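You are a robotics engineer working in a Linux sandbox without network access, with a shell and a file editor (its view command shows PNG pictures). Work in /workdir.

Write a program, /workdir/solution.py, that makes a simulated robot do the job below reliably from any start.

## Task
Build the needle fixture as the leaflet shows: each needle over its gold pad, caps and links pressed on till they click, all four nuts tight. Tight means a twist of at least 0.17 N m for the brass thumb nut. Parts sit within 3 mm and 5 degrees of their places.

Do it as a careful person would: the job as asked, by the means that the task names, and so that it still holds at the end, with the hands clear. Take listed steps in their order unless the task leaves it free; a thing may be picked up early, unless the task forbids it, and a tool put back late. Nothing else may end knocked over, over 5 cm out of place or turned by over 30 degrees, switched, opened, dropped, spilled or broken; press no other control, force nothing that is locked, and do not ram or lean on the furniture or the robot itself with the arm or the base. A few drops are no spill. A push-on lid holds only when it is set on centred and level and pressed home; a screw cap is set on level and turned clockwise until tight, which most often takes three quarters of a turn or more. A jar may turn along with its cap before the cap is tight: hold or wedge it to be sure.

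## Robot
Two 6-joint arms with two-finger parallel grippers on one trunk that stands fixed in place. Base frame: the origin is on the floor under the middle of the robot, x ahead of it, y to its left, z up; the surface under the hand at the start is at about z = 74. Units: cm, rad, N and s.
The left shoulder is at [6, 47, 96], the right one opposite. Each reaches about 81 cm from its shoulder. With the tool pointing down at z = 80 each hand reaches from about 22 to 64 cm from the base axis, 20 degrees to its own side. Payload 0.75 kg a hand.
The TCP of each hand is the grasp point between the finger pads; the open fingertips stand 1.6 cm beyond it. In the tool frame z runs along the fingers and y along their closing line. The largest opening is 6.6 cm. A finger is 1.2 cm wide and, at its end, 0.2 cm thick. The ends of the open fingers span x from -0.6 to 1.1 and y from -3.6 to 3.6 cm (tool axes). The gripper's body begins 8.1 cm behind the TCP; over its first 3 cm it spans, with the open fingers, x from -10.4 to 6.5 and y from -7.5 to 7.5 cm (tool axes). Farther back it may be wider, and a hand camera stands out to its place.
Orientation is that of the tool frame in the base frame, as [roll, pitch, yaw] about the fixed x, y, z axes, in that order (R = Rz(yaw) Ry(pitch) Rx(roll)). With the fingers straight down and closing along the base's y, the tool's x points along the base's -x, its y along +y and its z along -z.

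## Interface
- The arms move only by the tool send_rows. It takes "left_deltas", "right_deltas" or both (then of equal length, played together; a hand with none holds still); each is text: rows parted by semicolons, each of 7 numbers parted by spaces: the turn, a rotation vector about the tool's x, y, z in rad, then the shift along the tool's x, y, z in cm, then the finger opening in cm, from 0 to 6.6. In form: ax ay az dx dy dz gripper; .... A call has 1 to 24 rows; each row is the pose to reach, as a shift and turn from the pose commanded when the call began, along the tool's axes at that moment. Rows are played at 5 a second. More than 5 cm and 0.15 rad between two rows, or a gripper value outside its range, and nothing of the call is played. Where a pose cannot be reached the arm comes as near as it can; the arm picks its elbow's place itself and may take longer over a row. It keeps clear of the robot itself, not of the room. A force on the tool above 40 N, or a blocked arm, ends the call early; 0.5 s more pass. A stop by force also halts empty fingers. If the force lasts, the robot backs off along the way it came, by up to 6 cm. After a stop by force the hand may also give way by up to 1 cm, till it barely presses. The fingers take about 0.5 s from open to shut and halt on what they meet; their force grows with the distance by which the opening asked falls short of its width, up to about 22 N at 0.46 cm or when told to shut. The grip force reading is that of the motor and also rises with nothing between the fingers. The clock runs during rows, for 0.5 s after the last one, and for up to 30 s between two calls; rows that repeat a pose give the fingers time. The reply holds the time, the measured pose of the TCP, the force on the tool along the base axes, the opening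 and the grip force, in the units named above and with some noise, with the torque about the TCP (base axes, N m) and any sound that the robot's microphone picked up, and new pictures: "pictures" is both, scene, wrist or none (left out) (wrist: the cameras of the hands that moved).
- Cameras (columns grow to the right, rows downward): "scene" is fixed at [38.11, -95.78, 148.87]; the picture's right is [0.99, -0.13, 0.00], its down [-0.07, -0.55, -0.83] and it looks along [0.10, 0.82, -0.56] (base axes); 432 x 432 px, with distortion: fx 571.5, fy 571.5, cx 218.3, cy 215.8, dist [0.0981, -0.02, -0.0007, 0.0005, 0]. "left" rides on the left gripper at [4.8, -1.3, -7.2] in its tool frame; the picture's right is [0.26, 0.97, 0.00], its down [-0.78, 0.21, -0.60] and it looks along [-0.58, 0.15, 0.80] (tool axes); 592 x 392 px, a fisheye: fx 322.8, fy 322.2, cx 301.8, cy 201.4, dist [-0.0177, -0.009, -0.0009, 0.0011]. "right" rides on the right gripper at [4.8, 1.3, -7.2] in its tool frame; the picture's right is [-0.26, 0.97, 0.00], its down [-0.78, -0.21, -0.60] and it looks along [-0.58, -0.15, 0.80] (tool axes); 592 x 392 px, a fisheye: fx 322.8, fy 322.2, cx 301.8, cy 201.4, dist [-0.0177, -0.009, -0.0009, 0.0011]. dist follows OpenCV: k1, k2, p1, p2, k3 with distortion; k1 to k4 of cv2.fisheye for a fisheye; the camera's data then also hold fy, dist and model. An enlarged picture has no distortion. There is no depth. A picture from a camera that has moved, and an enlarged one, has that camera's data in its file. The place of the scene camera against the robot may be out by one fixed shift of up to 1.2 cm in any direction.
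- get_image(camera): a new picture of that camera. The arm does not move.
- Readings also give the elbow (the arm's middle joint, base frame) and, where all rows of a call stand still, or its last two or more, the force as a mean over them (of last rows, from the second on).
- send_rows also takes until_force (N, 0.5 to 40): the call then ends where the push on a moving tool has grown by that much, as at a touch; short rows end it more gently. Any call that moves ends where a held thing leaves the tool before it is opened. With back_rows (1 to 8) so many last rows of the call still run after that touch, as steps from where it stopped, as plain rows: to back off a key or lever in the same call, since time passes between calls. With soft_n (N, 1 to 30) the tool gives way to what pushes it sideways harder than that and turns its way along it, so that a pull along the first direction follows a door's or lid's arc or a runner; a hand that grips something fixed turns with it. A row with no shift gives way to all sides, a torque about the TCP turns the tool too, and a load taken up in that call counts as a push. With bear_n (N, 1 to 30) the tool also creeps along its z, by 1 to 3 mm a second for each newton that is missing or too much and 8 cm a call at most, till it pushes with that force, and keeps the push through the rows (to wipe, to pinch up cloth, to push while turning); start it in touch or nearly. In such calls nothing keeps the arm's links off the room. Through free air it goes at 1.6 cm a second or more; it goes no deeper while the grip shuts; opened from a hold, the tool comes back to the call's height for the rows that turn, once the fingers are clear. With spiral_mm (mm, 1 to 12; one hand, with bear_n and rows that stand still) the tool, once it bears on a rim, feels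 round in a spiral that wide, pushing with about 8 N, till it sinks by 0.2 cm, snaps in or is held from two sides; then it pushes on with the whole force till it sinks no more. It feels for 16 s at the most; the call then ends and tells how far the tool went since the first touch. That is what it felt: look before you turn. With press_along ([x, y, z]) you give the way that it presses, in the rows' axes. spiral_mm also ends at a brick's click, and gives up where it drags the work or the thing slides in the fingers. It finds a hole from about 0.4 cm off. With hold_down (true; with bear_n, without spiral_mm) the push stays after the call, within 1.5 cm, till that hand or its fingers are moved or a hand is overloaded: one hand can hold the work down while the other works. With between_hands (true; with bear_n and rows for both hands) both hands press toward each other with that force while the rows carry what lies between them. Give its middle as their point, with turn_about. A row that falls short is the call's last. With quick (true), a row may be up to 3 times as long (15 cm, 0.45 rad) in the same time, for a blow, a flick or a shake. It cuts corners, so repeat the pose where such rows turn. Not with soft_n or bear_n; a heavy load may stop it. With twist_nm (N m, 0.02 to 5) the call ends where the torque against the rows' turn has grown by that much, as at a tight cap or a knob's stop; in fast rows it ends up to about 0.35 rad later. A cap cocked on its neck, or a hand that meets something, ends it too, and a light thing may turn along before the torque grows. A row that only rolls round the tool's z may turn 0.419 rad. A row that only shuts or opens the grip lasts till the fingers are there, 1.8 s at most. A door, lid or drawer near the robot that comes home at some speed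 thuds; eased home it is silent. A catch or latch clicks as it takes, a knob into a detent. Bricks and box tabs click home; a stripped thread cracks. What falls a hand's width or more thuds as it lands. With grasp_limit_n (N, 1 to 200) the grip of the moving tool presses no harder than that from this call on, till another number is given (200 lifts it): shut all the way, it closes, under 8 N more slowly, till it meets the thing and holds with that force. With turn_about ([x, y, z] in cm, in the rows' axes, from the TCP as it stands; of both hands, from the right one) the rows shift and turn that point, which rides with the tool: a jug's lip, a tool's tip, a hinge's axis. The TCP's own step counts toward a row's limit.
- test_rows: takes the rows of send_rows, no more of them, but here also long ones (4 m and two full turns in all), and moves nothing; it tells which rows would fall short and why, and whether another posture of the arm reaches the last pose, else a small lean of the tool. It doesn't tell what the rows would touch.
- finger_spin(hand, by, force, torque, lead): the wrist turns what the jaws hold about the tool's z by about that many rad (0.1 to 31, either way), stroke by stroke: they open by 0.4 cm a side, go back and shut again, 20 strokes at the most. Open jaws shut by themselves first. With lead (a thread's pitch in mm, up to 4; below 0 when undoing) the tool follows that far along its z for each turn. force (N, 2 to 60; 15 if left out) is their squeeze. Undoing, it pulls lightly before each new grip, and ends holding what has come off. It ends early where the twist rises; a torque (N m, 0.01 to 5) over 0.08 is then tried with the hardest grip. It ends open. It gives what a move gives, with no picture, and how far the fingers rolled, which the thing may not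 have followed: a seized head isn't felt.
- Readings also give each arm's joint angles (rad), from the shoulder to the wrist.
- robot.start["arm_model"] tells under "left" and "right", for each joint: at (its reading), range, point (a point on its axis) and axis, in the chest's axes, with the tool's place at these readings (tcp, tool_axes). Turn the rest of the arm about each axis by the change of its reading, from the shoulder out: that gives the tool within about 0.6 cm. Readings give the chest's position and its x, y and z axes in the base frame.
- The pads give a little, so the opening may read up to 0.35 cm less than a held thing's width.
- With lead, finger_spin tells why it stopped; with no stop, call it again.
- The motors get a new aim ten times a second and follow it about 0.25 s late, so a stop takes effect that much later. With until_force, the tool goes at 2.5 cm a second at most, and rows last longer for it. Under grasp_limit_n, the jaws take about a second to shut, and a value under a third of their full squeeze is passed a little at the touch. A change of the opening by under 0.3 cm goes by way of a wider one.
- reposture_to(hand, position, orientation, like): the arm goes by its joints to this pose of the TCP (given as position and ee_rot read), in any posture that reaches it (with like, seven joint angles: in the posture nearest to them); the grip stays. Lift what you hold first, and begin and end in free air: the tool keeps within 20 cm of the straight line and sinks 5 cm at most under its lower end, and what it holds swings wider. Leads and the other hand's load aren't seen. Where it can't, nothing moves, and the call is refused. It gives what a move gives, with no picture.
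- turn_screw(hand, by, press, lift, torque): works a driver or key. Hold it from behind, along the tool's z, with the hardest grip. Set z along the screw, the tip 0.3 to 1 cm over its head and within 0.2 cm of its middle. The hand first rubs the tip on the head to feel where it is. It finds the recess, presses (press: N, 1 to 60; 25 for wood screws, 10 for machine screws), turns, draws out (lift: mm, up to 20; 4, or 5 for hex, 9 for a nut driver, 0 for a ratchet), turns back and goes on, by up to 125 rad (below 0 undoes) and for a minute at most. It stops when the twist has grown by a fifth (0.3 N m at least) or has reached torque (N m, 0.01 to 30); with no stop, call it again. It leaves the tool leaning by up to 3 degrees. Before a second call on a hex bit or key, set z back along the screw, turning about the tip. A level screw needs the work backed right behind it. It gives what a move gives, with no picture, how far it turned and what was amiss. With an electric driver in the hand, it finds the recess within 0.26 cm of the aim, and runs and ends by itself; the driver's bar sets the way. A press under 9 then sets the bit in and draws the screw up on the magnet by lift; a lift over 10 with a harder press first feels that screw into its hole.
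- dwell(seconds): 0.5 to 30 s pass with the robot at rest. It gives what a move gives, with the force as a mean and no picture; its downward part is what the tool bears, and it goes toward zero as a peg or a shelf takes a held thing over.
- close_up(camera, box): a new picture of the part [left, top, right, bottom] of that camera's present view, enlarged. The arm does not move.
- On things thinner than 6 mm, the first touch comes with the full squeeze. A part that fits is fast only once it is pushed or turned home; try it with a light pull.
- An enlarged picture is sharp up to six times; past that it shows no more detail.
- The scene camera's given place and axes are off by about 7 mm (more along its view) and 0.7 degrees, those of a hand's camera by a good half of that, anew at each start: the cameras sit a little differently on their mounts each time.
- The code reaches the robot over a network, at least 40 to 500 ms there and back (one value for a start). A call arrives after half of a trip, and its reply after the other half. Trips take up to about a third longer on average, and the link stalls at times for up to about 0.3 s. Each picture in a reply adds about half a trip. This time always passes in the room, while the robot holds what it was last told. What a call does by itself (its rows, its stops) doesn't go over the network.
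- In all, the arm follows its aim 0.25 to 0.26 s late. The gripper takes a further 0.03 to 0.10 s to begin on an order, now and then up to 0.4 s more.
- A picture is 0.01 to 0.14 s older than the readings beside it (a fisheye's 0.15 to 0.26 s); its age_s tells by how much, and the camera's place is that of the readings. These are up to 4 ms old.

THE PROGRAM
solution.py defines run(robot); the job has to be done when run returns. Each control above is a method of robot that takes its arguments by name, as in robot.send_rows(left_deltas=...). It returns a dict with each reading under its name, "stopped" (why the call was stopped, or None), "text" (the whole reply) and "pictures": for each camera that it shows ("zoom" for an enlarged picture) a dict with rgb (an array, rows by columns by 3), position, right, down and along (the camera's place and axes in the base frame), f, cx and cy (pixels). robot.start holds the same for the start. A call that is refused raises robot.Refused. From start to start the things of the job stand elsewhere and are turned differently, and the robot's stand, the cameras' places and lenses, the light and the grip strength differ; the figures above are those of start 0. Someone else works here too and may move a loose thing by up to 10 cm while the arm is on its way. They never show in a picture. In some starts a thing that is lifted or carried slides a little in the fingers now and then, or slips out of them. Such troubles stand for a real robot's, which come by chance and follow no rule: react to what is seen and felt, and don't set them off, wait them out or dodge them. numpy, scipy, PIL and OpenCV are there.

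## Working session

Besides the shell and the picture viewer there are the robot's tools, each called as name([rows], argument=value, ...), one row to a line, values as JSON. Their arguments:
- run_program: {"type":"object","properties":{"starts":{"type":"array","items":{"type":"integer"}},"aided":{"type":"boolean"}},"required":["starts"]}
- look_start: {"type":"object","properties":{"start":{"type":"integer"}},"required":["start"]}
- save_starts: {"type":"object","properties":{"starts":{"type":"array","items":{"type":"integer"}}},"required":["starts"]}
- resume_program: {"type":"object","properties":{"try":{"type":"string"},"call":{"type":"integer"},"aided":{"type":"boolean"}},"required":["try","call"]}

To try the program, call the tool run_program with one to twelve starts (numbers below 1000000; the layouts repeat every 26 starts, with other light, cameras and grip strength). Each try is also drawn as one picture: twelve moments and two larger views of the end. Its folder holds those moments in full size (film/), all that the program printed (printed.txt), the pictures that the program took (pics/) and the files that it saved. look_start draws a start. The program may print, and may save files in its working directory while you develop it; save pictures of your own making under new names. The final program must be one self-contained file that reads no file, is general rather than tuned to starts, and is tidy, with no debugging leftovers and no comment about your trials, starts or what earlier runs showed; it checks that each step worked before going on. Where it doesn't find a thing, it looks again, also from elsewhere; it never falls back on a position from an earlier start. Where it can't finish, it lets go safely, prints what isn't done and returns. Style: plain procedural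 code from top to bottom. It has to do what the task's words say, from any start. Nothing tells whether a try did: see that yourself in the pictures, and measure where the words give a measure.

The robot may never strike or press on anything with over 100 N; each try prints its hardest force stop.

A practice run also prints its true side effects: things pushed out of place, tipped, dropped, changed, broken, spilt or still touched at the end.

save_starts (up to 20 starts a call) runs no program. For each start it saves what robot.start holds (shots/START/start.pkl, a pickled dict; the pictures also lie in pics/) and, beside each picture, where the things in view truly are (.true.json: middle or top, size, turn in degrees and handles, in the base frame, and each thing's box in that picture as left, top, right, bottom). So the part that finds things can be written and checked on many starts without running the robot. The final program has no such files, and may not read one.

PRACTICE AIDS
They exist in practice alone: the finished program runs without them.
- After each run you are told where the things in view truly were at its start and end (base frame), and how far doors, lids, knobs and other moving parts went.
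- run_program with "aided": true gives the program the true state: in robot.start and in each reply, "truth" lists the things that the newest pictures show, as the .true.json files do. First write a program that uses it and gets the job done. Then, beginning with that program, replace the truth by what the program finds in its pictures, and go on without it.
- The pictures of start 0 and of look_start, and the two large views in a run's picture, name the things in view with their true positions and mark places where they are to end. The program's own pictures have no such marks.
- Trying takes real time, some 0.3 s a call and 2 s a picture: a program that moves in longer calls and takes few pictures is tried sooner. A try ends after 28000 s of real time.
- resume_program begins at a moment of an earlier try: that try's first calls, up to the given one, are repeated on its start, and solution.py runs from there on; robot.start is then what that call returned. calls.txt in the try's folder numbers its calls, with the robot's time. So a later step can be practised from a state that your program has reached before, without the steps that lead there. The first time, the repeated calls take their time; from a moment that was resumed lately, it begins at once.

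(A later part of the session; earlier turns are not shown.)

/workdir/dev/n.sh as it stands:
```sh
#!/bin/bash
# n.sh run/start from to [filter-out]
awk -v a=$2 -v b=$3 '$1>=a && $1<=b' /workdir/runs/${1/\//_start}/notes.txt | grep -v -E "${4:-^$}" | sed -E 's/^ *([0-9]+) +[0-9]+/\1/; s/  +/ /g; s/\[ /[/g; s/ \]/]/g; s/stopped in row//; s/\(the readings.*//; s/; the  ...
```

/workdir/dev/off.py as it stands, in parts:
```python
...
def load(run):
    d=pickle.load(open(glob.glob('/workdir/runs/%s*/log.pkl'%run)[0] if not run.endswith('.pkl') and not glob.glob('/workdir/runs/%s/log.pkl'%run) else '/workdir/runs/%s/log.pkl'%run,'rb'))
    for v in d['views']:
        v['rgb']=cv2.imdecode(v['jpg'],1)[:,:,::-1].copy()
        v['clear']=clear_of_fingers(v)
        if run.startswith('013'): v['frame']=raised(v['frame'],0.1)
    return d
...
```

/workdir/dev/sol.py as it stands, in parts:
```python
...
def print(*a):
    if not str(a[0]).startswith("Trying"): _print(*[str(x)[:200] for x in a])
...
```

```bash
cd /workdir/dev && W=170 ./n.sh 024/12 255 305; echo ------; W=170 ./n.sh 024/12 515 575; echo -----; W=170 ./n.sh 024/34 580 640
```

```text
255 sink to 0.40 [0.03 -0.04 0.4] w 1.54 F [1. 0. 1.] Mz 0.03 
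256 press 8 [-0.06 -0.03 0.17] w 1.54 F [2. 1. 6.] Mz 0.01 
257 heard: snap
257 press 14 [-0. -0.02 0.05] w 1.54 F [2. 0. 16.] Mz -0.03 
260 FITTED cap True
260 direct red link inf
260 relay cost 52.1
260 take red link left [39.3 10.2 74.5] lean 38 x 0.0 w 2.98 span 2.98 cost 6.8
266 seen #80 0.79 [0.06 0. 0.] [-0. 0. 0.5]
269 at grip [-0.47 0.53 0.56]
270 TROUBLE the fingers didn't get hold of the red link 
270 direct red link inf
270 relay cost 54.4
270 take red link left [39.4 10.2 74.5] lean 38 x 0.0 w 2.98 span 2.98 cost 6.8
272 seen #81 0.78 [0.19 0. 0.] [-0. 0. 0.7]
275 at grip [-0.44 0.55 0.56]
276 TROUBLE the fingers didn't get hold of the red link 
276 search red link 2
283 direct red link inf
283 relay cost 52.3
283 take red link left [39.7 10.2 74.5] lean 38 x 0.0 w 2.98 span 2.98 cost 6.0
286 seen #86 0.77 [0.03 0.02 0.] [-0. 0. 1.1]
289 at grip [-0.48 0.61 0.53]
290 TROUBLE the fingers didn't get hold of the red link 
290 direct red link inf
290 relay cost 58.6
290 take red link left [39.8 10.2 74.5] lean 38 x 0.0 w 2.98 span 2.98 cost 6.0
292 seen #87 0.78 [0.01 0.01 0.] [-0. 0. -0.3]
295 at grip [-0.45 0.66 0.55]
296 TROUBLE the fingers didn't get hold of the red link 
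296 search red link 2
303 direct red link inf
303 relay cost 58.8
303 take red link left [39.8 10.2 74.5] lean 47 x 0.0 w 2.98 span 2.98 cost 6.8
305 seen #92 0.72 [-0.02 0.03 0.01] [-0. 0. 0.1]
------
518 seen #128 0.89 [-0.01 -0.07 -0.03] [-0.3 -0. -0.1]
518 blotch 0.04 up 0.96
521 at grip [-0.63 0.29 0.66]
522 TROUBLE the fingers didn't get hold of the red arm 
522 direct red arm inf
522 relay cost 10.0
522 take red arm left [62. 6.4 74.8] lean 31 x 0.0 w 1.79 span 1.79 cost 0.0
524 seen #129 0.94 [-0.02 -0.18 -0.02] [-0.3 0. 1.5]
524 blotch 0.04 up 0.95
527 at grip [-0.91 0.22 0.63]
528 TROUBLE the fingers didn't get hold of the red arm 
528 search red arm 2
535 blotch 0.04 up 0.80
535 blotch 0.02 up 0.85
539 blotch 0.03 up 0.71
539 blotch 0.18 up -0.72
539 blotch 0.03 up -0.72
539 blotch 0.81 up 0.74
539 inspect red arm 0.87 -> 0.89 [62.1 6.1 74.8] lean 5
539 direct red arm inf
539 relay cost 16.0
539 take red arm left [62.1 6.1 74.8] lean 30 x 0.0 w 1.79 span 1.79 cost 0.0
542 seen #136 0.92 [0.04 -0.08 -0.04] [-0.3 -0.1 -0.1]
542 blotch 0.04 up 0.95
545 at grip [-1.13 -0.53 1.25]
546 TROUBLE the fingers didn't get hold of the red arm 
546 direct red arm inf
546 relay cost 17.4
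546 take red arm left [62.1 6. 74.8] lean 26 x 2.0 w 0.57 span 0.72 cost 12.0
548 seen #137 0.80 [0.61 -0.26 -0.01] [0.2 0.2 3.8]
548 blotch 0.02 up 0.92
551 at grip [-0.03 -0.15 0.22]
552 shut 0.49 of 0.57
553 put red arm [41.8 -2. 74.1] lean 9 cost 1.6
555 in hand #138 [0.88 0.8 0.73 0.79] w 0.49 [0.03 0.02 -0.07 0. -0.2 0.]
556 down [-0. 0.09 0.01]
558 direct red arm 0.7
558 take red arm right [45.3 -3.3 74.6] lean 9 x 0.0 w 1.79 span 1.79 cost 0.0
565 seen #139 0.83 [0.16 -0.03 -0.02] [-0.2 -0.1 0.9]
565 blotch 0.12 up 0.99
568 at grip [-0.02 0.09 0.11]
569 shut 1.57 of 1.79
573 dots #140 26 [0.04 -0.03 0.02] [0.1 0.1 0.]
573 in hand #140 [0.81 0.74 0.74 0.67] w 1.57 [-0.03 0.01 0.07 -0. -0.3 1.4]
575 settle [-0.03 -0.04 -0.1]
-----
583 seen #138 0.85 [0.05 -0.03 -0.01] [-0. 0.2 -0.1]
583 blotch 0.04 up 0.86
586 at grip [0.02 0.81 1.36]
587 TROUBLE the fingers didn't get hold of the green arm 
587 direct green arm inf
587 relay cost 4.7
587 take green arm left [62. 13.8 76.1] lean 25 x 0.0 w 1.79 span 1.79 cost 0.8
589 seen #139 0.91 [0.8 -0.43 -0.] [0.1 0.2 -0.9]
589 blotch 0.05 up 0.99
592 at grip [-0.23 0.4 1.44]
593 TROUBLE the fingers didn't get hold of the green arm 
593 search green arm 2
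600 blotch 0.08 up 0.88
600 blotch 0.03 up 0.90
600 blotch 0.01 up 0.85
600 blotch 0.01 up 0.92
600 blotch 0.13 up 0.84
600 blotch 0.07 up 0.81
600 blotch 1.09 up 0.96
600 blotch 0.60 up 0.94
600 blotch 0.01 up 0.97
600 blotch 0.01 up 0.97
604 blotch 0.02 up 0.92
604 blotch 0.06 up 0.83
604 blotch 0.02 up -0.92
604 blotch 0.06 up -0.84
604 inspect green arm 0.73 -> 0.80 [63. 13.2 76.] lean 25
604 direct green arm inf
604 relay cost 4.9
604 take green arm left [63. 13.2 76.] lean 14 x 0.0 w 1.79 span 1.79 cost 0.0
606 seen #146 0.83 [0.04 0.02 0.01] [0.1 0.2 -0.]
606 blotch 0.05 up 0.87
609 at grip [0.01 0.76 1.45]
610 TROUBLE the fingers didn't get hold of the green arm 
610 direct green arm inf
610 relay cost 6.2
610 take green arm left [63. 13.2 76.] lean 42 x 0.0 w 1.79 span 1.79 cost 0.0
612 seen #147 0.93 [0.52 -0.31 0.01] [0. 0.3 -1.3]
612 blotch 0.05 up 0.97
615 at grip [-0.49 0.99 1.68]
616 TROUBLE the fingers didn't get hold of the green arm 
616 search green arm 2
623 blotch 0.03 up 0.90
623 blotch 0.04 up 0.81
627 blotch 0.02 up 0.92
627 blotch 0.06 up 0.82
627 blotch 0.02 up -0.92
627 blotch 0.05 up -0.83
627 inspect green arm 0.76 -> 0.81 [64.1 12.4 76.] lean 24
627 direct green arm inf
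627 relay cost 14.2
627 take green arm left [64.1 12.4 76.] lean 24 x 4.5 w 0.57 span 0.72 cost 12.0
629 seen #154 0.84 [0. -0.04 -0.01] [0.1 0.2 -0.2]
629 blotch 0.02 up 0.93
632 at grip [-0.16 0. 0.09]
633 shut 0.47 of 0.57
634 put green arm [34.5 5.1 74.1] lean 9 cost 1.4
637 in hand #155 [0.69 0.72 0.72 0.71] w 0.47 [-0.21 0. -0.12 0. 0. -0.]
638 down [-0.13 0.1 -0.22]
640 direct green arm 0.8
640 take green arm right [34.1 8.2 74.5] lean 9 x 0.0 w 1.79 span 1.79 cost 0.0
```

```bash
cd /workdir/dev && cat s1.py | head -40; python3 s1.py 330 4 024/12:80,81,92,128,129,136,137 024/34:138,139,146,147,154; W=170 ./n.sh 024/12 303 345
```

```text
from off import *
# usage: s1.py size cols run:n,n,n run:tag ...
size,cols=int(sys.argv[1]),int(sys.argv[2]); ims=[]
for arg in sys.argv[3:]:
    run,sel=arg.split(':')[:2]; raw=arg.count(':')>1
    d=pickle.load(open('/workdir/runs/%s/log.pkl'%run.replace('/','_start'),'rb'))
    for v in d['views']:
        if (sel[0].isdigit() and str(v['n']) in sel.split(',')) or (not sel[0].isdigit() and sel in v['tag']):
            v['rgb']=cv2.imdecode(v['jpg'],1)[:,:,::-1].copy(); im=v['rgb']
            if 'fit' in v:
                k,T=v['fit']
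                if raw:
                    c=cut_out(dict(v,clear=np.ones(im.shape[:2],np.float32)),apply(T,middle_of(SHAPES[k])),radius_of(SHAPES[k])+float(arg.split(':')[2]),size/2/(radius_of(SHAPES[k])+float(arg.split(':')[2])))
                    c['rgb']=c['rgb'].clip(0,255).astype(np.uint8); v=dict(v,**c); v.pop('model',0); v.pop('fy',0)
                im=dots_on(v,edges_from(SHAPES[k],T,v['frame'][:3,3]),r=1.0)
            ims.append(label(cv2.resize(im,(size,size*im.shape[0]//im.shape[1]),interpolation=cv2.INTER_AREA),'%s %d %s'%(run,v['n'],v['tag'])))
show(ims,cols)
303 direct red link inf
303 relay cost 58.8
303 take red link left [39.8 10.2 74.5] lean 47 x 0.0 w 2.98 span 2.98 cost 6.8
305 seen #92 0.72 [-0.02 0.03 0.01] [-0. 0. 0.1]
308 at grip [-0.04 -0.07 0.03]
309 shut 2.87 of 2.98
310 put red link [40. -1.5 74.] lean 0 cost 2.1
313 in hand #93 [0.73 0.68 0.75 0.48] w 2.87 [-0.03 0.07 0.39 0. -0.1 0.]
314 down [0.08 0.01 0.14]
316 direct red link 0.6
316 take red link right [39.9 -1.5 75.5] lean 0 x 0.0 w 1.08 span 1.08 cost 0.0
322 seen #94 0.78 [-0.1 -0.04 0.] [-0. -0. 0.]
325 at grip [-0.05 -0. -0.34]
326 shut 0.98 of 1.08
329 dots #95 29 [0.04 0.02 -0.02] [-0. -0.1 0.1]
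329 in hand #95 [0.72 0.72 0.71 0.53] w 0.98 [0.04 0.02 -0.35 0. -0.2 0.]
331 settle [-0.05 0.01 0.17]
332 settle [-0. 0.06 0.16]
333 dots #96 12 [-0.01 0.01 0.02] [-0. -0. -0.]
333 in hand #96 [0.66 0.6 0.6 0.56] w 0.98 [0.04 0.01 -0.35 0. -0.2 0.]
333 off [-0.03 -0.01 1.38]
334 sink to 0.55 [0.07 -0.02 0.88] w 0.98 F [1. 1. 5.] Mz 0.00 
336 dots #97 17 [-0.02 -0. 0.] [-0.1 -0. -0.]
336 in hand #97 [0.66 0.54 0.55 0.5] w 0.98 [0.04 0.01 -0.35 0. -0.2 0.]
338 settle [-0.02 -0.09 0.03]
339 settle [0.11 0. 0.2]
341 settle [0.02 0.03 0.03]
342 settle [-0.06 0.02 0.06]
343 dots #98 12 [0.02 -0. 0.02] [-0. -0. 0.]
343 in hand #98 [0.64 0.6 0.59 0.56] w 0.98 [0.03 0.01 -0.35 0. -0.2 0.]
343 off [0.01 0.04 1.53]
344 sink to 0.55 [0.04 0.02 0.78] w 0.98 F [-3. -2. 5.] Mz 0.04 
345 press 8 [0.01 -0.07 0.57] w 0.98 F [2. 2. 10.] Mz -0.05 
```

View /workdir/pics/m.png

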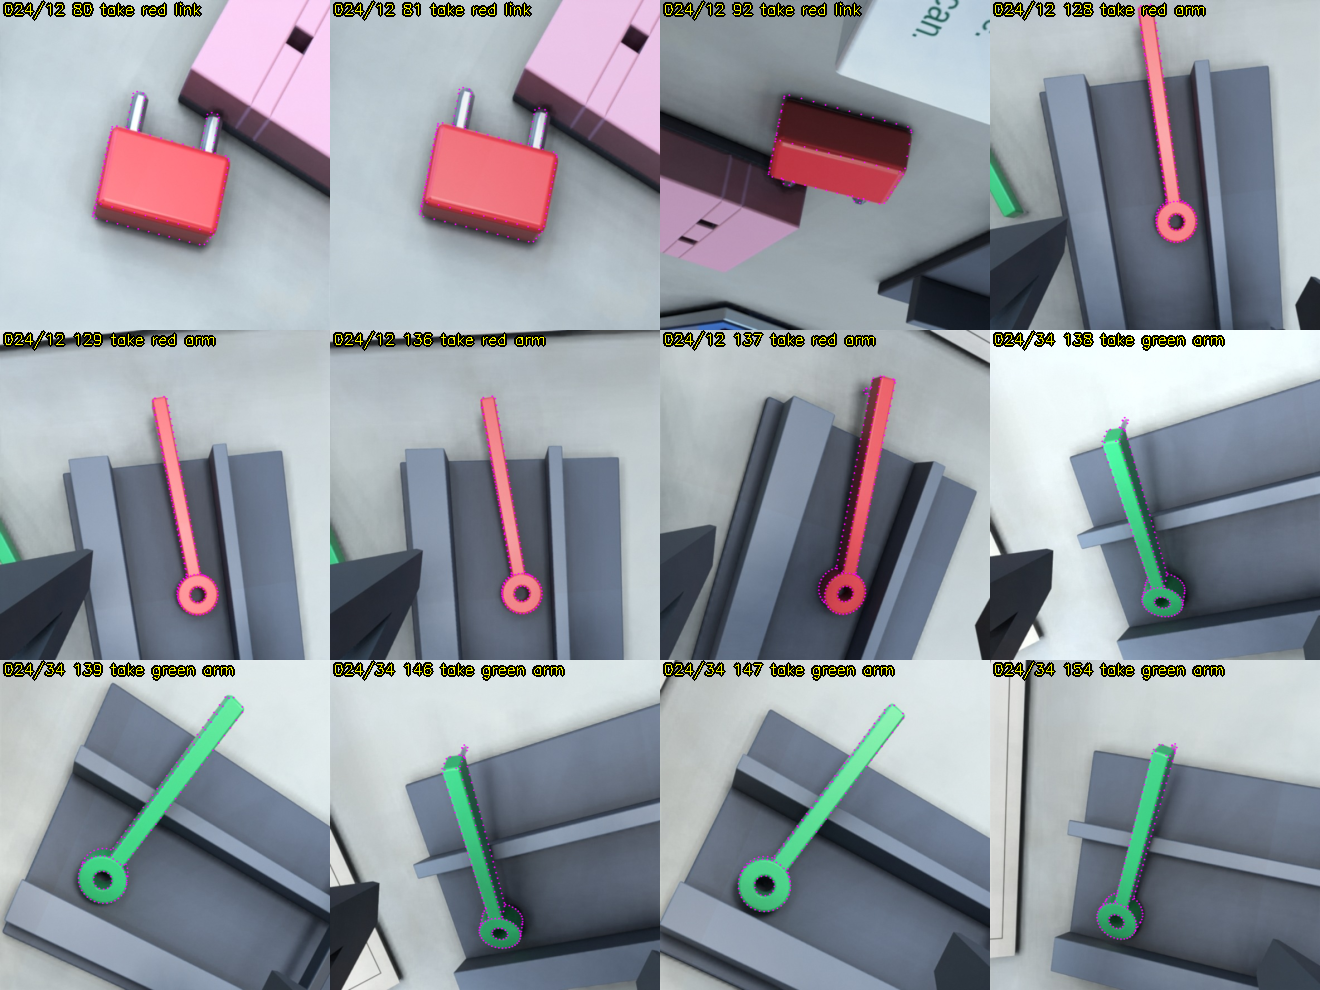

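```bash
cd /workdir/dev && W=170 ./n.sh 024/28 455 520 "settle|dots"; echo ------; W=170 ./n.sh 024/32 590 660 "settle|dots|blotch"; echo -----; W=170 ./n.sh 024/15 850 915 "settle|dots|blotch"
```

```text
458 in hand #122 [0.65 0.62 0.63 0.55] w 1.47 [0.17 0.05 -0.18 -0. 5.8 0.]
458 off [0.03 -0.04 4.5]
459 sink to 3.40 [0.14 0.11 4.17] w 1.46 F [-3. -2. 8.] Mz 0.05 
460 wiggled [0.21 0.35 4.1] w 1.38 F [10. 5. 5.] Mz 0.06 
462 in hand #123 [0.48 0.55 0.55 0.62] w 1.38 [0.18 0.04 -0.24 0. 11.3 0.]
466 in hand #124 [0.74 0.71 0.71 0.61] w 1.38 [0.18 0.04 -0.24 -0. 11.3 0.]
466 off [0.02 0.02 4.49]
467 sink to 3.40 [0.18 0.19 4.18] w 1.38 F [-7. -4. 6.] Mz -0.11 
468 wiggled [0.31 0.25 4.19] w 1.38 F [8. 4. 2.] Mz -0.03 
470 in hand #125 [0.81 0.78 0.78 0.7] w 1.38 [0.18 0.04 -0.24 -0. 11.3 0.]
474 in hand #126 [0.74 0.71 0.71 0.63] w 1.38 [0.18 0.04 -0.24 0. 11.3 0.]
474 off [-0. -0.09 4.51]
475 sink to 3.40 [0.13 0.04 4.19] w 1.38 F [-10. -5. 7.] Mz -0.07 
476 wiggled [0.34 0.21 4.19] w 1.38 F [9. 4. 4.] Mz 0.12 
478 in hand #127 [0.79 0.75 0.75 0.69] w 1.38 [0.18 0.04 -0.24 0. 11.3 0.]
482 in hand #128 [0.68 0.65 0.65 0.53] w 1.38 [0.18 0.04 -0.24 0. 11.3 0.]
482 off [-0. 0.01 4.28]
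483 sink to 3.40 [0.2 0.19 4.17] w 1.38 F [-0. -2. 11.] Mz 0.09 
484 wiggled [0.3 0.23 4.19] w 1.38 F [5. 3. 3.] Mz 0.00 
486 in hand #129 [0.78 0.75 0.76 0.67] w 1.38 [0.18 0.04 -0.24 -0. 11.3 0.]
493 in hand #130 [0.71 0.68 0.68 0.6] w 1.38 [0.18 0.04 -0.24 -0. 11.3 -0.]
493 off [0.03 -0.02 4.44]
494 sink to 3.40 [0.27 0.18 4.18] w 1.38 F [-4. -2. 6.] Mz 0.05 
495 wiggled [0.46 0.3 4.17] w 1.38 F [6. 4. 2.] Mz 0.05 
497 in hand #131 [0.79 0.75 0.75 0.67] w 1.38 [0.18 0.04 -0.24 0. 11.3 -0.]
497 TROUBLE the pillar won't go in 
498 put pillar [54.5 -22.5 74.] lean 0 cost 1.1
500 in hand #132 [0.84 0.82 0.82 0.74] w 1.37 [0.21 0.04 -0.24 0. 11.3 -0.]
501 down [-0.09 0.05 -0.19]
503 direct pillar 0.9
503 take pillar right [54.6 -22.6 75.2] lean 9 x 0.0 w 1.58 span 1.58 cost 0.0
506 seen #133 0.85 [0.14 0.15 0.] [-0. 0. -0.]
509 at grip [-0.01 0.06 0.08]
510 shut 1.45 of 1.58
514 in hand #134 [0.62 0.54 0.55 0.56] w 1.45 [-0.02 -0.01 0.09 0. 0.1 -0.]
518 in hand #135 [0.59 0.48 0.48 0.54] w 1.45 [-0.02 -0.02 0.09 0. 0.1 -0.]
518 off [-0.02 0.02 4.02]
519 sink to 3.40 [0.03 -0.05 3.34] w 1.45 F [-9. -6. 0.] Mz -0.04 
520 sink to 2.70 [0.03 0.01 2.75] w 1.45 F [-8. -5. 2.] Mz 0.00 
------
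590 in hand #133 [0.86 0.79 0.8 0.73] w 1.60 [-0.14 0.07 0.13 -0.2 0.2 -0.4]
594 in hand #134 [0.83 0.79 0.79 0.7] w 1.60 [-0.15 0.07 0.13 -0.2 0.2 -0.4]
594 off [-0.08 0.04 1.83]
595 sink to 1.00 [0.09 -0.19 1.59] w 1.60 F [-4. 7. 5.] Mz -0.03 
596 wiggled [0.22 -0.09 1.61] w 1.60 F [-1. 1. 4.] Mz 0.05 
598 in hand #135 [0.9 0.86 0.85 0.75] w 1.60 [-0.14 0.07 0.13 0. 0.2 0.1]
602 in hand #136 [0.83 0.78 0.78 0.72] w 1.60 [-0.14 0.07 0.13 -0.2 0.2 -0.3]
602 off [-0.01 -0.02 2.34]
603 sink to 1.00 [0.11 -0.1 1.38] w 1.60 F [2. -3. 4.] Mz 0.08 
604 wiggled [0.23 0.1 1.36] w 1.60 F [-8. 13. 2.] Mz -0.05 
606 in hand #137 [0.88 0.84 0.84 0.73] w 1.60 [-0.15 0.07 0.13 -0.1 0.2 -0.1]
610 in hand #138 [0.87 0.81 0.72 0.72] w 1.60 [-0.15 0.07 0.13 -0.1 0.2 -0.3]
610 off [-0.01 0.08 2.26]
611 sink to 1.00 [0.09 -0.07 1.39] w 1.60 F [-8. 14. 2.] Mz -0.06 
612 wiggled [0.16 -0.14 1.38] w 1.60 F [-2. 3. 3.] Mz 0.07 
614 in hand #139 [0.88 0.81 0.81 0.73] w 1.60 [-0.15 0.07 0.13 -0.1 0.2 -0.1]
618 in hand #140 [0.83 0.78 0.79 0.71] w 1.56 [-0.13 0.07 0.13 0.4 0.2 0.8]
618 off [-0.01 0.02 1.97]
619 sink to 1.00 [0.08 0. 1.25] w 1.56 F [1. 1. 2.] Mz 0.09 
620 sink to 0.30 [0.17 -0.14 1.21] w 1.56 F [-8. 13. 7.] Mz -0.07 
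621 wiggled [0.18 -0.22 1.26] w 1.56 F [-8. 14. 6.] Mz -0.08 
623 in hand #141 [0.84 0.79 0.79 0.73] w 1.56 [-0.12 0.07 0.13 0.5 0.2 1.]
627 in hand #142 [0.83 0.78 0.79 0.7] w 1.56 [-0.12 0.07 0.13 0.4 0.2 0.9]
627 off [-0.08 -0.06 1.94]
628 sink to 1.00 [0.11 -0.12 1.35] w 1.56 F [-3. 5. 4.] Mz 0.05 
629 wiggled [0.09 -0.14 1.36] w 1.56 F [-8. 13. 2.] Mz -0.09 
631 in hand #143 [0.85 0.81 0.81 0.74] w 1.56 [-0.12 0.07 0.13 0.5 0.2 1.]
638 in hand #144 [0.86 0.8 0.83 0.74] w 1.56 [-0.12 0.07 0.13 0.5 0.2 1.]
638 off [-0.12 0.06 1.49]
639 sink to 1.00 [0.11 -0.25 1.39] w 1.56 F [-8. 14. 2.] Mz -0.07 
640 wiggled [0.11 0.03 1.36] w 1.56 F [-4. 8. 3.] Mz 0.01 
642 in hand #145 [0.85 0.81 0.82 0.73] w 1.56 [-0.12 0.07 0.13 0.5 0.2 1.]
642 TROUBLE the red arm won't go in 
643 put red arm [39.9 1.8 74.1] lean 9 cost 1.2
646 in hand #146 [0.85 0.78 0.78 0.71] w 1.56 [-0.1 0.07 0.13 0.4 0.2 0.9]
647 down [-0.1 0.02 0.06]
649 direct red arm 0.8
649 take red arm right [40.6 5.5 74.6] lean 9 x 0.0 w 1.79 span 1.79 cost 0.0
654 seen #147 0.86 [0.07 0.38 -0.01] [0.1 0.4 0.5]
657 at grip [0.16 0. -0.16]
658 shut 1.61 of 1.79
-----
850 sink to 1.00 [0.13 0.02 1.39] w 1.60 F [-1. -1. 5.] Mz 0.06 
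851 wiggled [0.27 0.2 1.4] w 1.60 F [6. 3. 2.] Mz 0.01 
853 in hand #240 [0.51 0.46 0.44 0.39] w 1.60 [-0.39 -0.05 0.06 1.2 -0. -7.7]
857 in hand #241 [0.54 0.59 0.58 0.49] w 1.60 [-0.5 -0.07 0.27 3.7 -0. -24.2]
857 off [-0.13 -0.12 1.93]
858 sink to 1.00 [0.14 0.08 1.29] w 1.60 F [6. 3. 0.] Mz 0.04 
859 sink to 0.30 [0.35 0.21 1.23] w 1.60 F [-8. -4. 12.] Mz 0.00 
860 wiggled [0.46 0.35 1.23] w 1.60 F [5. 2. 5.] Mz 0.07 
862 in hand #242 [0.58 0.55 0.55 0.49] w 1.60 [-0.55 -0.07 0.28 3.3 -0. -21.8]
869 in hand #243 [0.58 0.55 0.54 0.49] w 1.60 [-0.56 -0.05 0.28 3.3 -0. -22.]
869 off [-0.04 -0. 2.14]
870 sink to 1.00 [0.13 0.04 1.21] w 1.60 F [-5. -2. 2.] Mz 0.01 
871 sink to 0.30 [0.31 0.22 1.19] w 1.60 F [0. -0. 16.] Mz 0.03 
872 wiggled [0.43 0.4 1.17] w 1.60 F [4. 2. 4.] Mz 0.04 
874 in hand #244 [0.6 0.56 0.55 0.47] w 1.60 [-0.59 -0.07 0.28 3.2 -0. -20.9]
878 in hand #245 [0.58 0.54 0.54 0.5] w 1.60 [-0.58 -0.05 0.28 3.2 -0. -20.9]
878 off [0.05 0.13 2.12]
879 sink to 1.00 [0.08 -0. 1.22] w 1.60 F [-1. -0. 3.] Mz -0.04 
880 sink to 0.30 [0.09 0.04 1.14] w 1.60 F [-10. -6. 15.] Mz 0.01 
881 wiggled [0.37 0.38 1.17] w 1.60 F [6. 5. 7.] Mz 0.03 
883 in hand #246 [0.57 0.48 0.51 0.52] w 1.60 [-0.61 -0.07 0.28 3. -0. -19.7]
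887 in hand #247 [0.58 0.49 0.49 0.55] w 1.60 [-0.61 -0.07 0.28 2.9 -0. -19.3]
887 off [0.07 -0.06 2.09]
888 sink to 1.00 [0.06 0.11 1.15] w 1.60 F [0. 0. 2.] Mz 0.02 
889 sink to 0.30 [0.17 0.19 1.1] w 1.60 F [-3. -2. 12.] Mz 0.06 
890 wiggled [0.43 0.46 1.13] w 1.60 F [8. 4. 6.] Mz 0.07 
892 in hand #248 [0.57 0.53 0.53 0.52] w 1.60 [-0.61 -0.07 0.28 3. -0. -19.7]
896 in hand #249 [0.55 0.53 0.51 0.59] w 1.57 [-0.66 -0.06 0.32 6.1 -13.1 -22.6]
896 off [0.01 0.1 1.92]
897 sink to 1.00 [-0.09 -0.09 1.06] w 1.57 F [-1. -1. 2.] Mz 0.04 
898 sink to 0.30 [0.19 0.07 1.07] w 1.57 F [-8. -4. 11.] Mz -0.02 
899 wiggled [0.45 0.15 1.09] w 1.57 F [-0. 0. 4.] Mz -0.11 
901 in hand #250 [0.69 0.67 0.67 0.6] w 1.57 [-0.66 -0.07 0.32 5.9 -12.9 -21.7]
901 TROUBLE the black arm won't go in 
902 put black arm [52.9 -19.7 74.1] lean 9 cost 1.2
904 in hand #251 [0.76 0.74 0.74 0.64] w 1.57 [-0.66 -0.07 0.32 5.9 -12.7 -22.1]
905 down [-0.01 0.04 0.04]
907 direct black arm 0.7
907 take black arm right [53. -16. 74.6] lean 9 x 0.0 w 1.79 span 1.79 cost 0.0
909 seen #252 0.79 [0.11 -0.05 0.01] [-0.1 -0.2 -0.]
912 at grip [-0.02 0.13 -0.05]
913 shut 1.62 of 1.79
```

```bash
cd /workdir/dev && W=190 ./n.sh 024/28 715 740 "settle|dots"; echo ------; W=190 ./n.sh 024/32 835 880 "settle|dots|blotch"; cat y7.py
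```

```text
715 sink to 1.00 [-0.02 0.01 1.03] w 1.67 F [-0. -0. 0.] Mz 0.03 
716 sink to 0.30 [-0.1 -0.02 0.29] w 1.67 F [-0. 0. 1.] Mz 0.01 
717 sink to -0.05 [-0.04 0.03 -0.01] w 1.67 F [-4. -3. 2.] Mz -0.01 
721 check #167 0.79 [0.01 -0.08 0.] [0. -0. 0.4] truth [2.2 -1.7 2.2]
721 blotch 0.01 up 0.97
721 FITTED green arm True
721 direct black arm inf
721 relay cost 6.1
721 take black arm left [59.8 10.4 75.5] lean 38 x 0.0 w 1.79 span 1.79 cost 0.0
726 seen #168 0.69 [0.06 -0.05 -0.] [0.2 -0.1 0.2]
726 blotch 0.05 up 0.78
728 TROUBLE  4 (left hand): the force on the tool passed its limit at 40 N 
728 direct black arm inf
728 relay cost 10.3
728 take black arm left [59.9 10.4 75.5] lean 28 x 0.0 w 1.79 span 1.79 cost 5.8
733 seen #169 0.73 [-0.18 0.05 0.01] [0. -0. -0.5]
733 blotch 0.02 up 0.96
736 at grip [0.02 -0.12 0.05]
737 shut 1.56 of 1.79
738 put black arm [37.7 1.1 74.1] lean 9 cost 1.5
------
836 stroke 0.41 q5 2.74 z 3.84 w 2.23 F [4. 4. -0.] Mz 0.09 
837 regrip [-0.16 -0.02 -0.32]
838 -> [-0.18 -0.06 -0.27]
840 stroke 0.41 q5 2.75 z 3.41 w 2.29 F [7. 6. -0.] Mz 0.06 
841 regrip [-0.07 -0. -0.11]
843 stroke 0.41 q5 2.75 z 3.56 w 2.19 F [2. 3. 0.] Mz 0.06 
844 regrip [-0.08 0.03 -0.26]
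845 -> [-0.11 -0.06 -0.16]
847 stroke 0.41 q5 2.74 z 3.51 w 2.28 F [4. 3. 0.] Mz 0.00 
848 regrip [0.04 0.08 0.06]
850 stroke 0.41 q5 -0.95 z 3.77 w 2.22 F [-2. -2. 0.] Mz -0.24  7 (right hand): the torque grew by the amount
853 stroke 0.10 q5 2.77 z 3.81 w 2.24 F [-3. -3. 0.] Mz 0.17 
854 regrip [-0.08 -0.27 0.09]
855 -> [0.05 0. -0.21]
857 stroke 0.41 q5 -2.72 z 3.50 w 2.20 F [9. 11. 0.] Mz -0.18  3 (right hand): the torque grew by the amount
860 stroke 0.10 q5 2.75 z 3.37 w 2.21 F [-4. -5. 0.] Mz 0.28 
861 regrip [0.05 0.01 -0.28]
862 -> [-0.33 -0.16 -0.61]
864 stroke 0.41 q5 -2.68 z 3.06 w 2.08 F [12. 13. 2.] Mz -0.36  3 (right hand): the torque grew by the amount
867 stroke 0.10 q5 2.75 z 3.35 w 0.00 F [-9. -12. 0.] Mz 0.00 
875 TROUBLE the base isn't where it was 
878 drag plan 28.1 right 8 [38.3 -10.7] -11 []
878 pull 8 cost 2.1 lean 0 along 0.78
from off import *
for run,a,b in (('024_start19',679,691),('024_start32',853,868)):
    d=pickle.load(open('/workdir/runs/%s/log.pkl'%run,'rb')); arm=d['bench']['arms'][0]
    for s in d['sent']:
        if a<=s['call']<=b: print(s['call'],s['tip'][:3,3].round(2),'w %.2f'%s['w'],'q-cmd',((s['q']-s['cmd'])*1000).round(0),'q5 %.2f'%s['q'][5],s['F'].round(2),(s['stopped'] or '')[:50])
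```

```bash
cd /workdir/dev && cat > y11.py <<'EOF'
from off import *
import zlib
run,a,b=sys.argv[1],int(sys.argv[2]),int(sys.argv[3])
d=pickle.load(open('/workdir/runs/%s/log.pkl'%run.replace('/','_start'),'rb'))
for s in d['sent']:
    if a<=s['call']<=b: print(s['call'],s['side'],s['tip'][:3,3].round(2),'z',s['tip'][:3,2].round(2),'w %.2f'%s['w'],'q-cmd',((s['q']-s['cmd'])*1000).round(0),'q5 %.2f'%s['q'][5],s['F'].round(2),(s['stopped'] or '')[:50])
for t in d['truth'] or []: 
    if len(sys.argv)>4: print(t['name'],np.round(t['centre'],1),t.get('size'))
EOF
python3 y11.py 024/28 722 738 t; ls /workdir/runs/024_start28 /workdir/runs/024_start28/film; python3 s1.py 440 3 024/28:168,169
```

```text
722 right [ 28.35 -37.8   98.16] z [ 0. -0. -1.] w 6.59 q-cmd [ 4. 19. -5. -3.  0.  0.] q5 -0.03 [ 7.4   2.4   1.    0.09 -0.26  0.  ] 
723 left [28.03 37.9  98.07] z [ 0.  0. -1.] w 3.31 q-cmd [ 1.  6. 12. -1.  0.  3.] q5 0.01 [-2.5   1.8  -1.9  -0.04 -0.02  0.02] 
725 left [55.38 12.87 80.29] z [ 0.4  -0.46 -0.79] w 6.60 q-cmd [-0. 13. 15.  3.  1. -3.] q5 0.53 [-4.4   1.5   1.    0.   -0.12  0.03] 
727 left [61.09 14.33 80.12] z [ 0.41 -0.45 -0.79] w 6.60 q-cmd [ 1. 12. 13. -9.  1. 14.] q5 0.56 [-1.6   1.6   1.1   0.07  0.17 -0.05] 
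728 left [62.36 12.44 76.98] z [ 0.41 -0.46 -0.79] w 3.38 q-cmd [ -1.  -6.  46.  15.  -9. -12.] q5 0.59 [10.   -4.9  -2.    0.   -0.03 -0.04] stopped in row 4 (left hand): the force on the too
729 left [62.29 12.65 84.01] z [ 0.4  -0.45 -0.8 ] w 3.39 q-cmd [-2. 31. 12. -6.  7.  5.] q5 0.70 [ 4.3  -3.3  -2.1   0.07 -0.02 -0.01] 
731 left [61.06 14.25 84.05] z [ 0.34 -0.34 -0.88] w 6.60 q-cmd [-3. 32. 12. -1. -4.  7.] q5 -1.82 [ 2.2  -1.7  -2.8  -0.15 -0.13  0.06] 
732 left [61.02 14.14 82.17] z [ 0.33 -0.34 -0.88] w 6.60 q-cmd [ 1. 19.  1. -2. -0.  1.] q5 -1.94 [ 5.2  -3.1   1.    0.07  0.13  0.  ] 
734 left [61.42 13.62 80.39] z [ 0.33 -0.33 -0.88] w 6.60 q-cmd [-1. 18.  7. -5.  7.  5.] q5 -1.95 [-10.     6.4   -0.2   -0.08  -0.17  -0.02] 
735 left [62.58 12.16 76.58] z [ 0.32 -0.33 -0.89] w 2.61 q-cmd [ 1. 15. 15. -3.  3.  1.] q5 -1.93 [-10.9    6.3    0.7   -0.05  -0.2   -0.03] 
736 left [63.45 11.48 75.27] z [ 0.33 -0.34 -0.88] w 2.61 q-cmd [ 1. 16.  6. -0.  6. -0.] q5 -1.92 [-0.4  -0.4   1.2   0.12  0.12  0.  ] 
737 left [63.5  11.45 75.28] z [ 0.33 -0.34 -0.88] w 1.56 q-cmd [ 0. 17.  4.  5.  5. -3.] q5 -1.92 [-5.9   3.4   1.2  -0.09 -0.12  0.03] 
738 left [63.42 11.55 77.66] z [ 0.32 -0.33 -0.88] w 1.56 q-cmd [ 0. 34.  9. -4. -0. -0.] q5 -1.91 [ 3.2  -2.4  -3.4  -0.12 -0.12  0.05] 
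fixture base [60.5 -6.5 76.5] [20.0, 15.0, 5.1]
board nest [44.4 -7.3 74.6] [13.1, 5.7, 1.2]
red test board [ 39.6 -17.5  74.8] [8.6, 4.8, 1.7]
steel pillar [ 48.3 -32.1  75.2] [1.6, 1.6, 2.4]
red needle arm [45.6  1.  74.5] [1.8, 9.0, 2.1]
steel pillar [ 71.2 -22.1  75.2] [1.6, 1.6, 2.4]
yellow needle arm [52.6 11.8 75.9] [1.8, 7.9, 2.1]
steel pillar [ 45.9 -18.3  75.2] [1.6, 1.6, 2.4]
green needle arm [38.1 20.  74.5] [1.8, 7.9, 2.1]
steel pillar [ 73.4 -29.   75.2] [1.6, 1.6, 2.4]
black needle arm [60.2 10.2 75.6] [1.8, 9.0, 2.1]
white retaining cap [49.5 20.1 74.8] [3.2, 3.2, 1.7]
white retaining cap [ 62.6 -29.7  74.8] [3.2, 3.2, 1.7]
brass thumb nut [ 58.4 -24.6  75. ] [2.4, 2.4, 2.0]
brass thumb nut [ 47.5 -22.5  75. ] [2.4, 2.4, 2.0]
brass thumb nut [ 65.7 -22.5  75. ] [2.4, 2.4, 2.0]
/workdir/runs/024_start28:
calls.txt
film
film.png
log.pkl
notes.txt
pics
printed.txt
solution.py

/workdir/runs/024_start28/film:
00_0s.png
01_57s.png
02_110s.png
03_202s.png
04_339s.png
05_527s.png
06_858s.png
07_1059s.png
08_1307s.png
09_1608s.png
10_1980s.png
11_2389s.png
```

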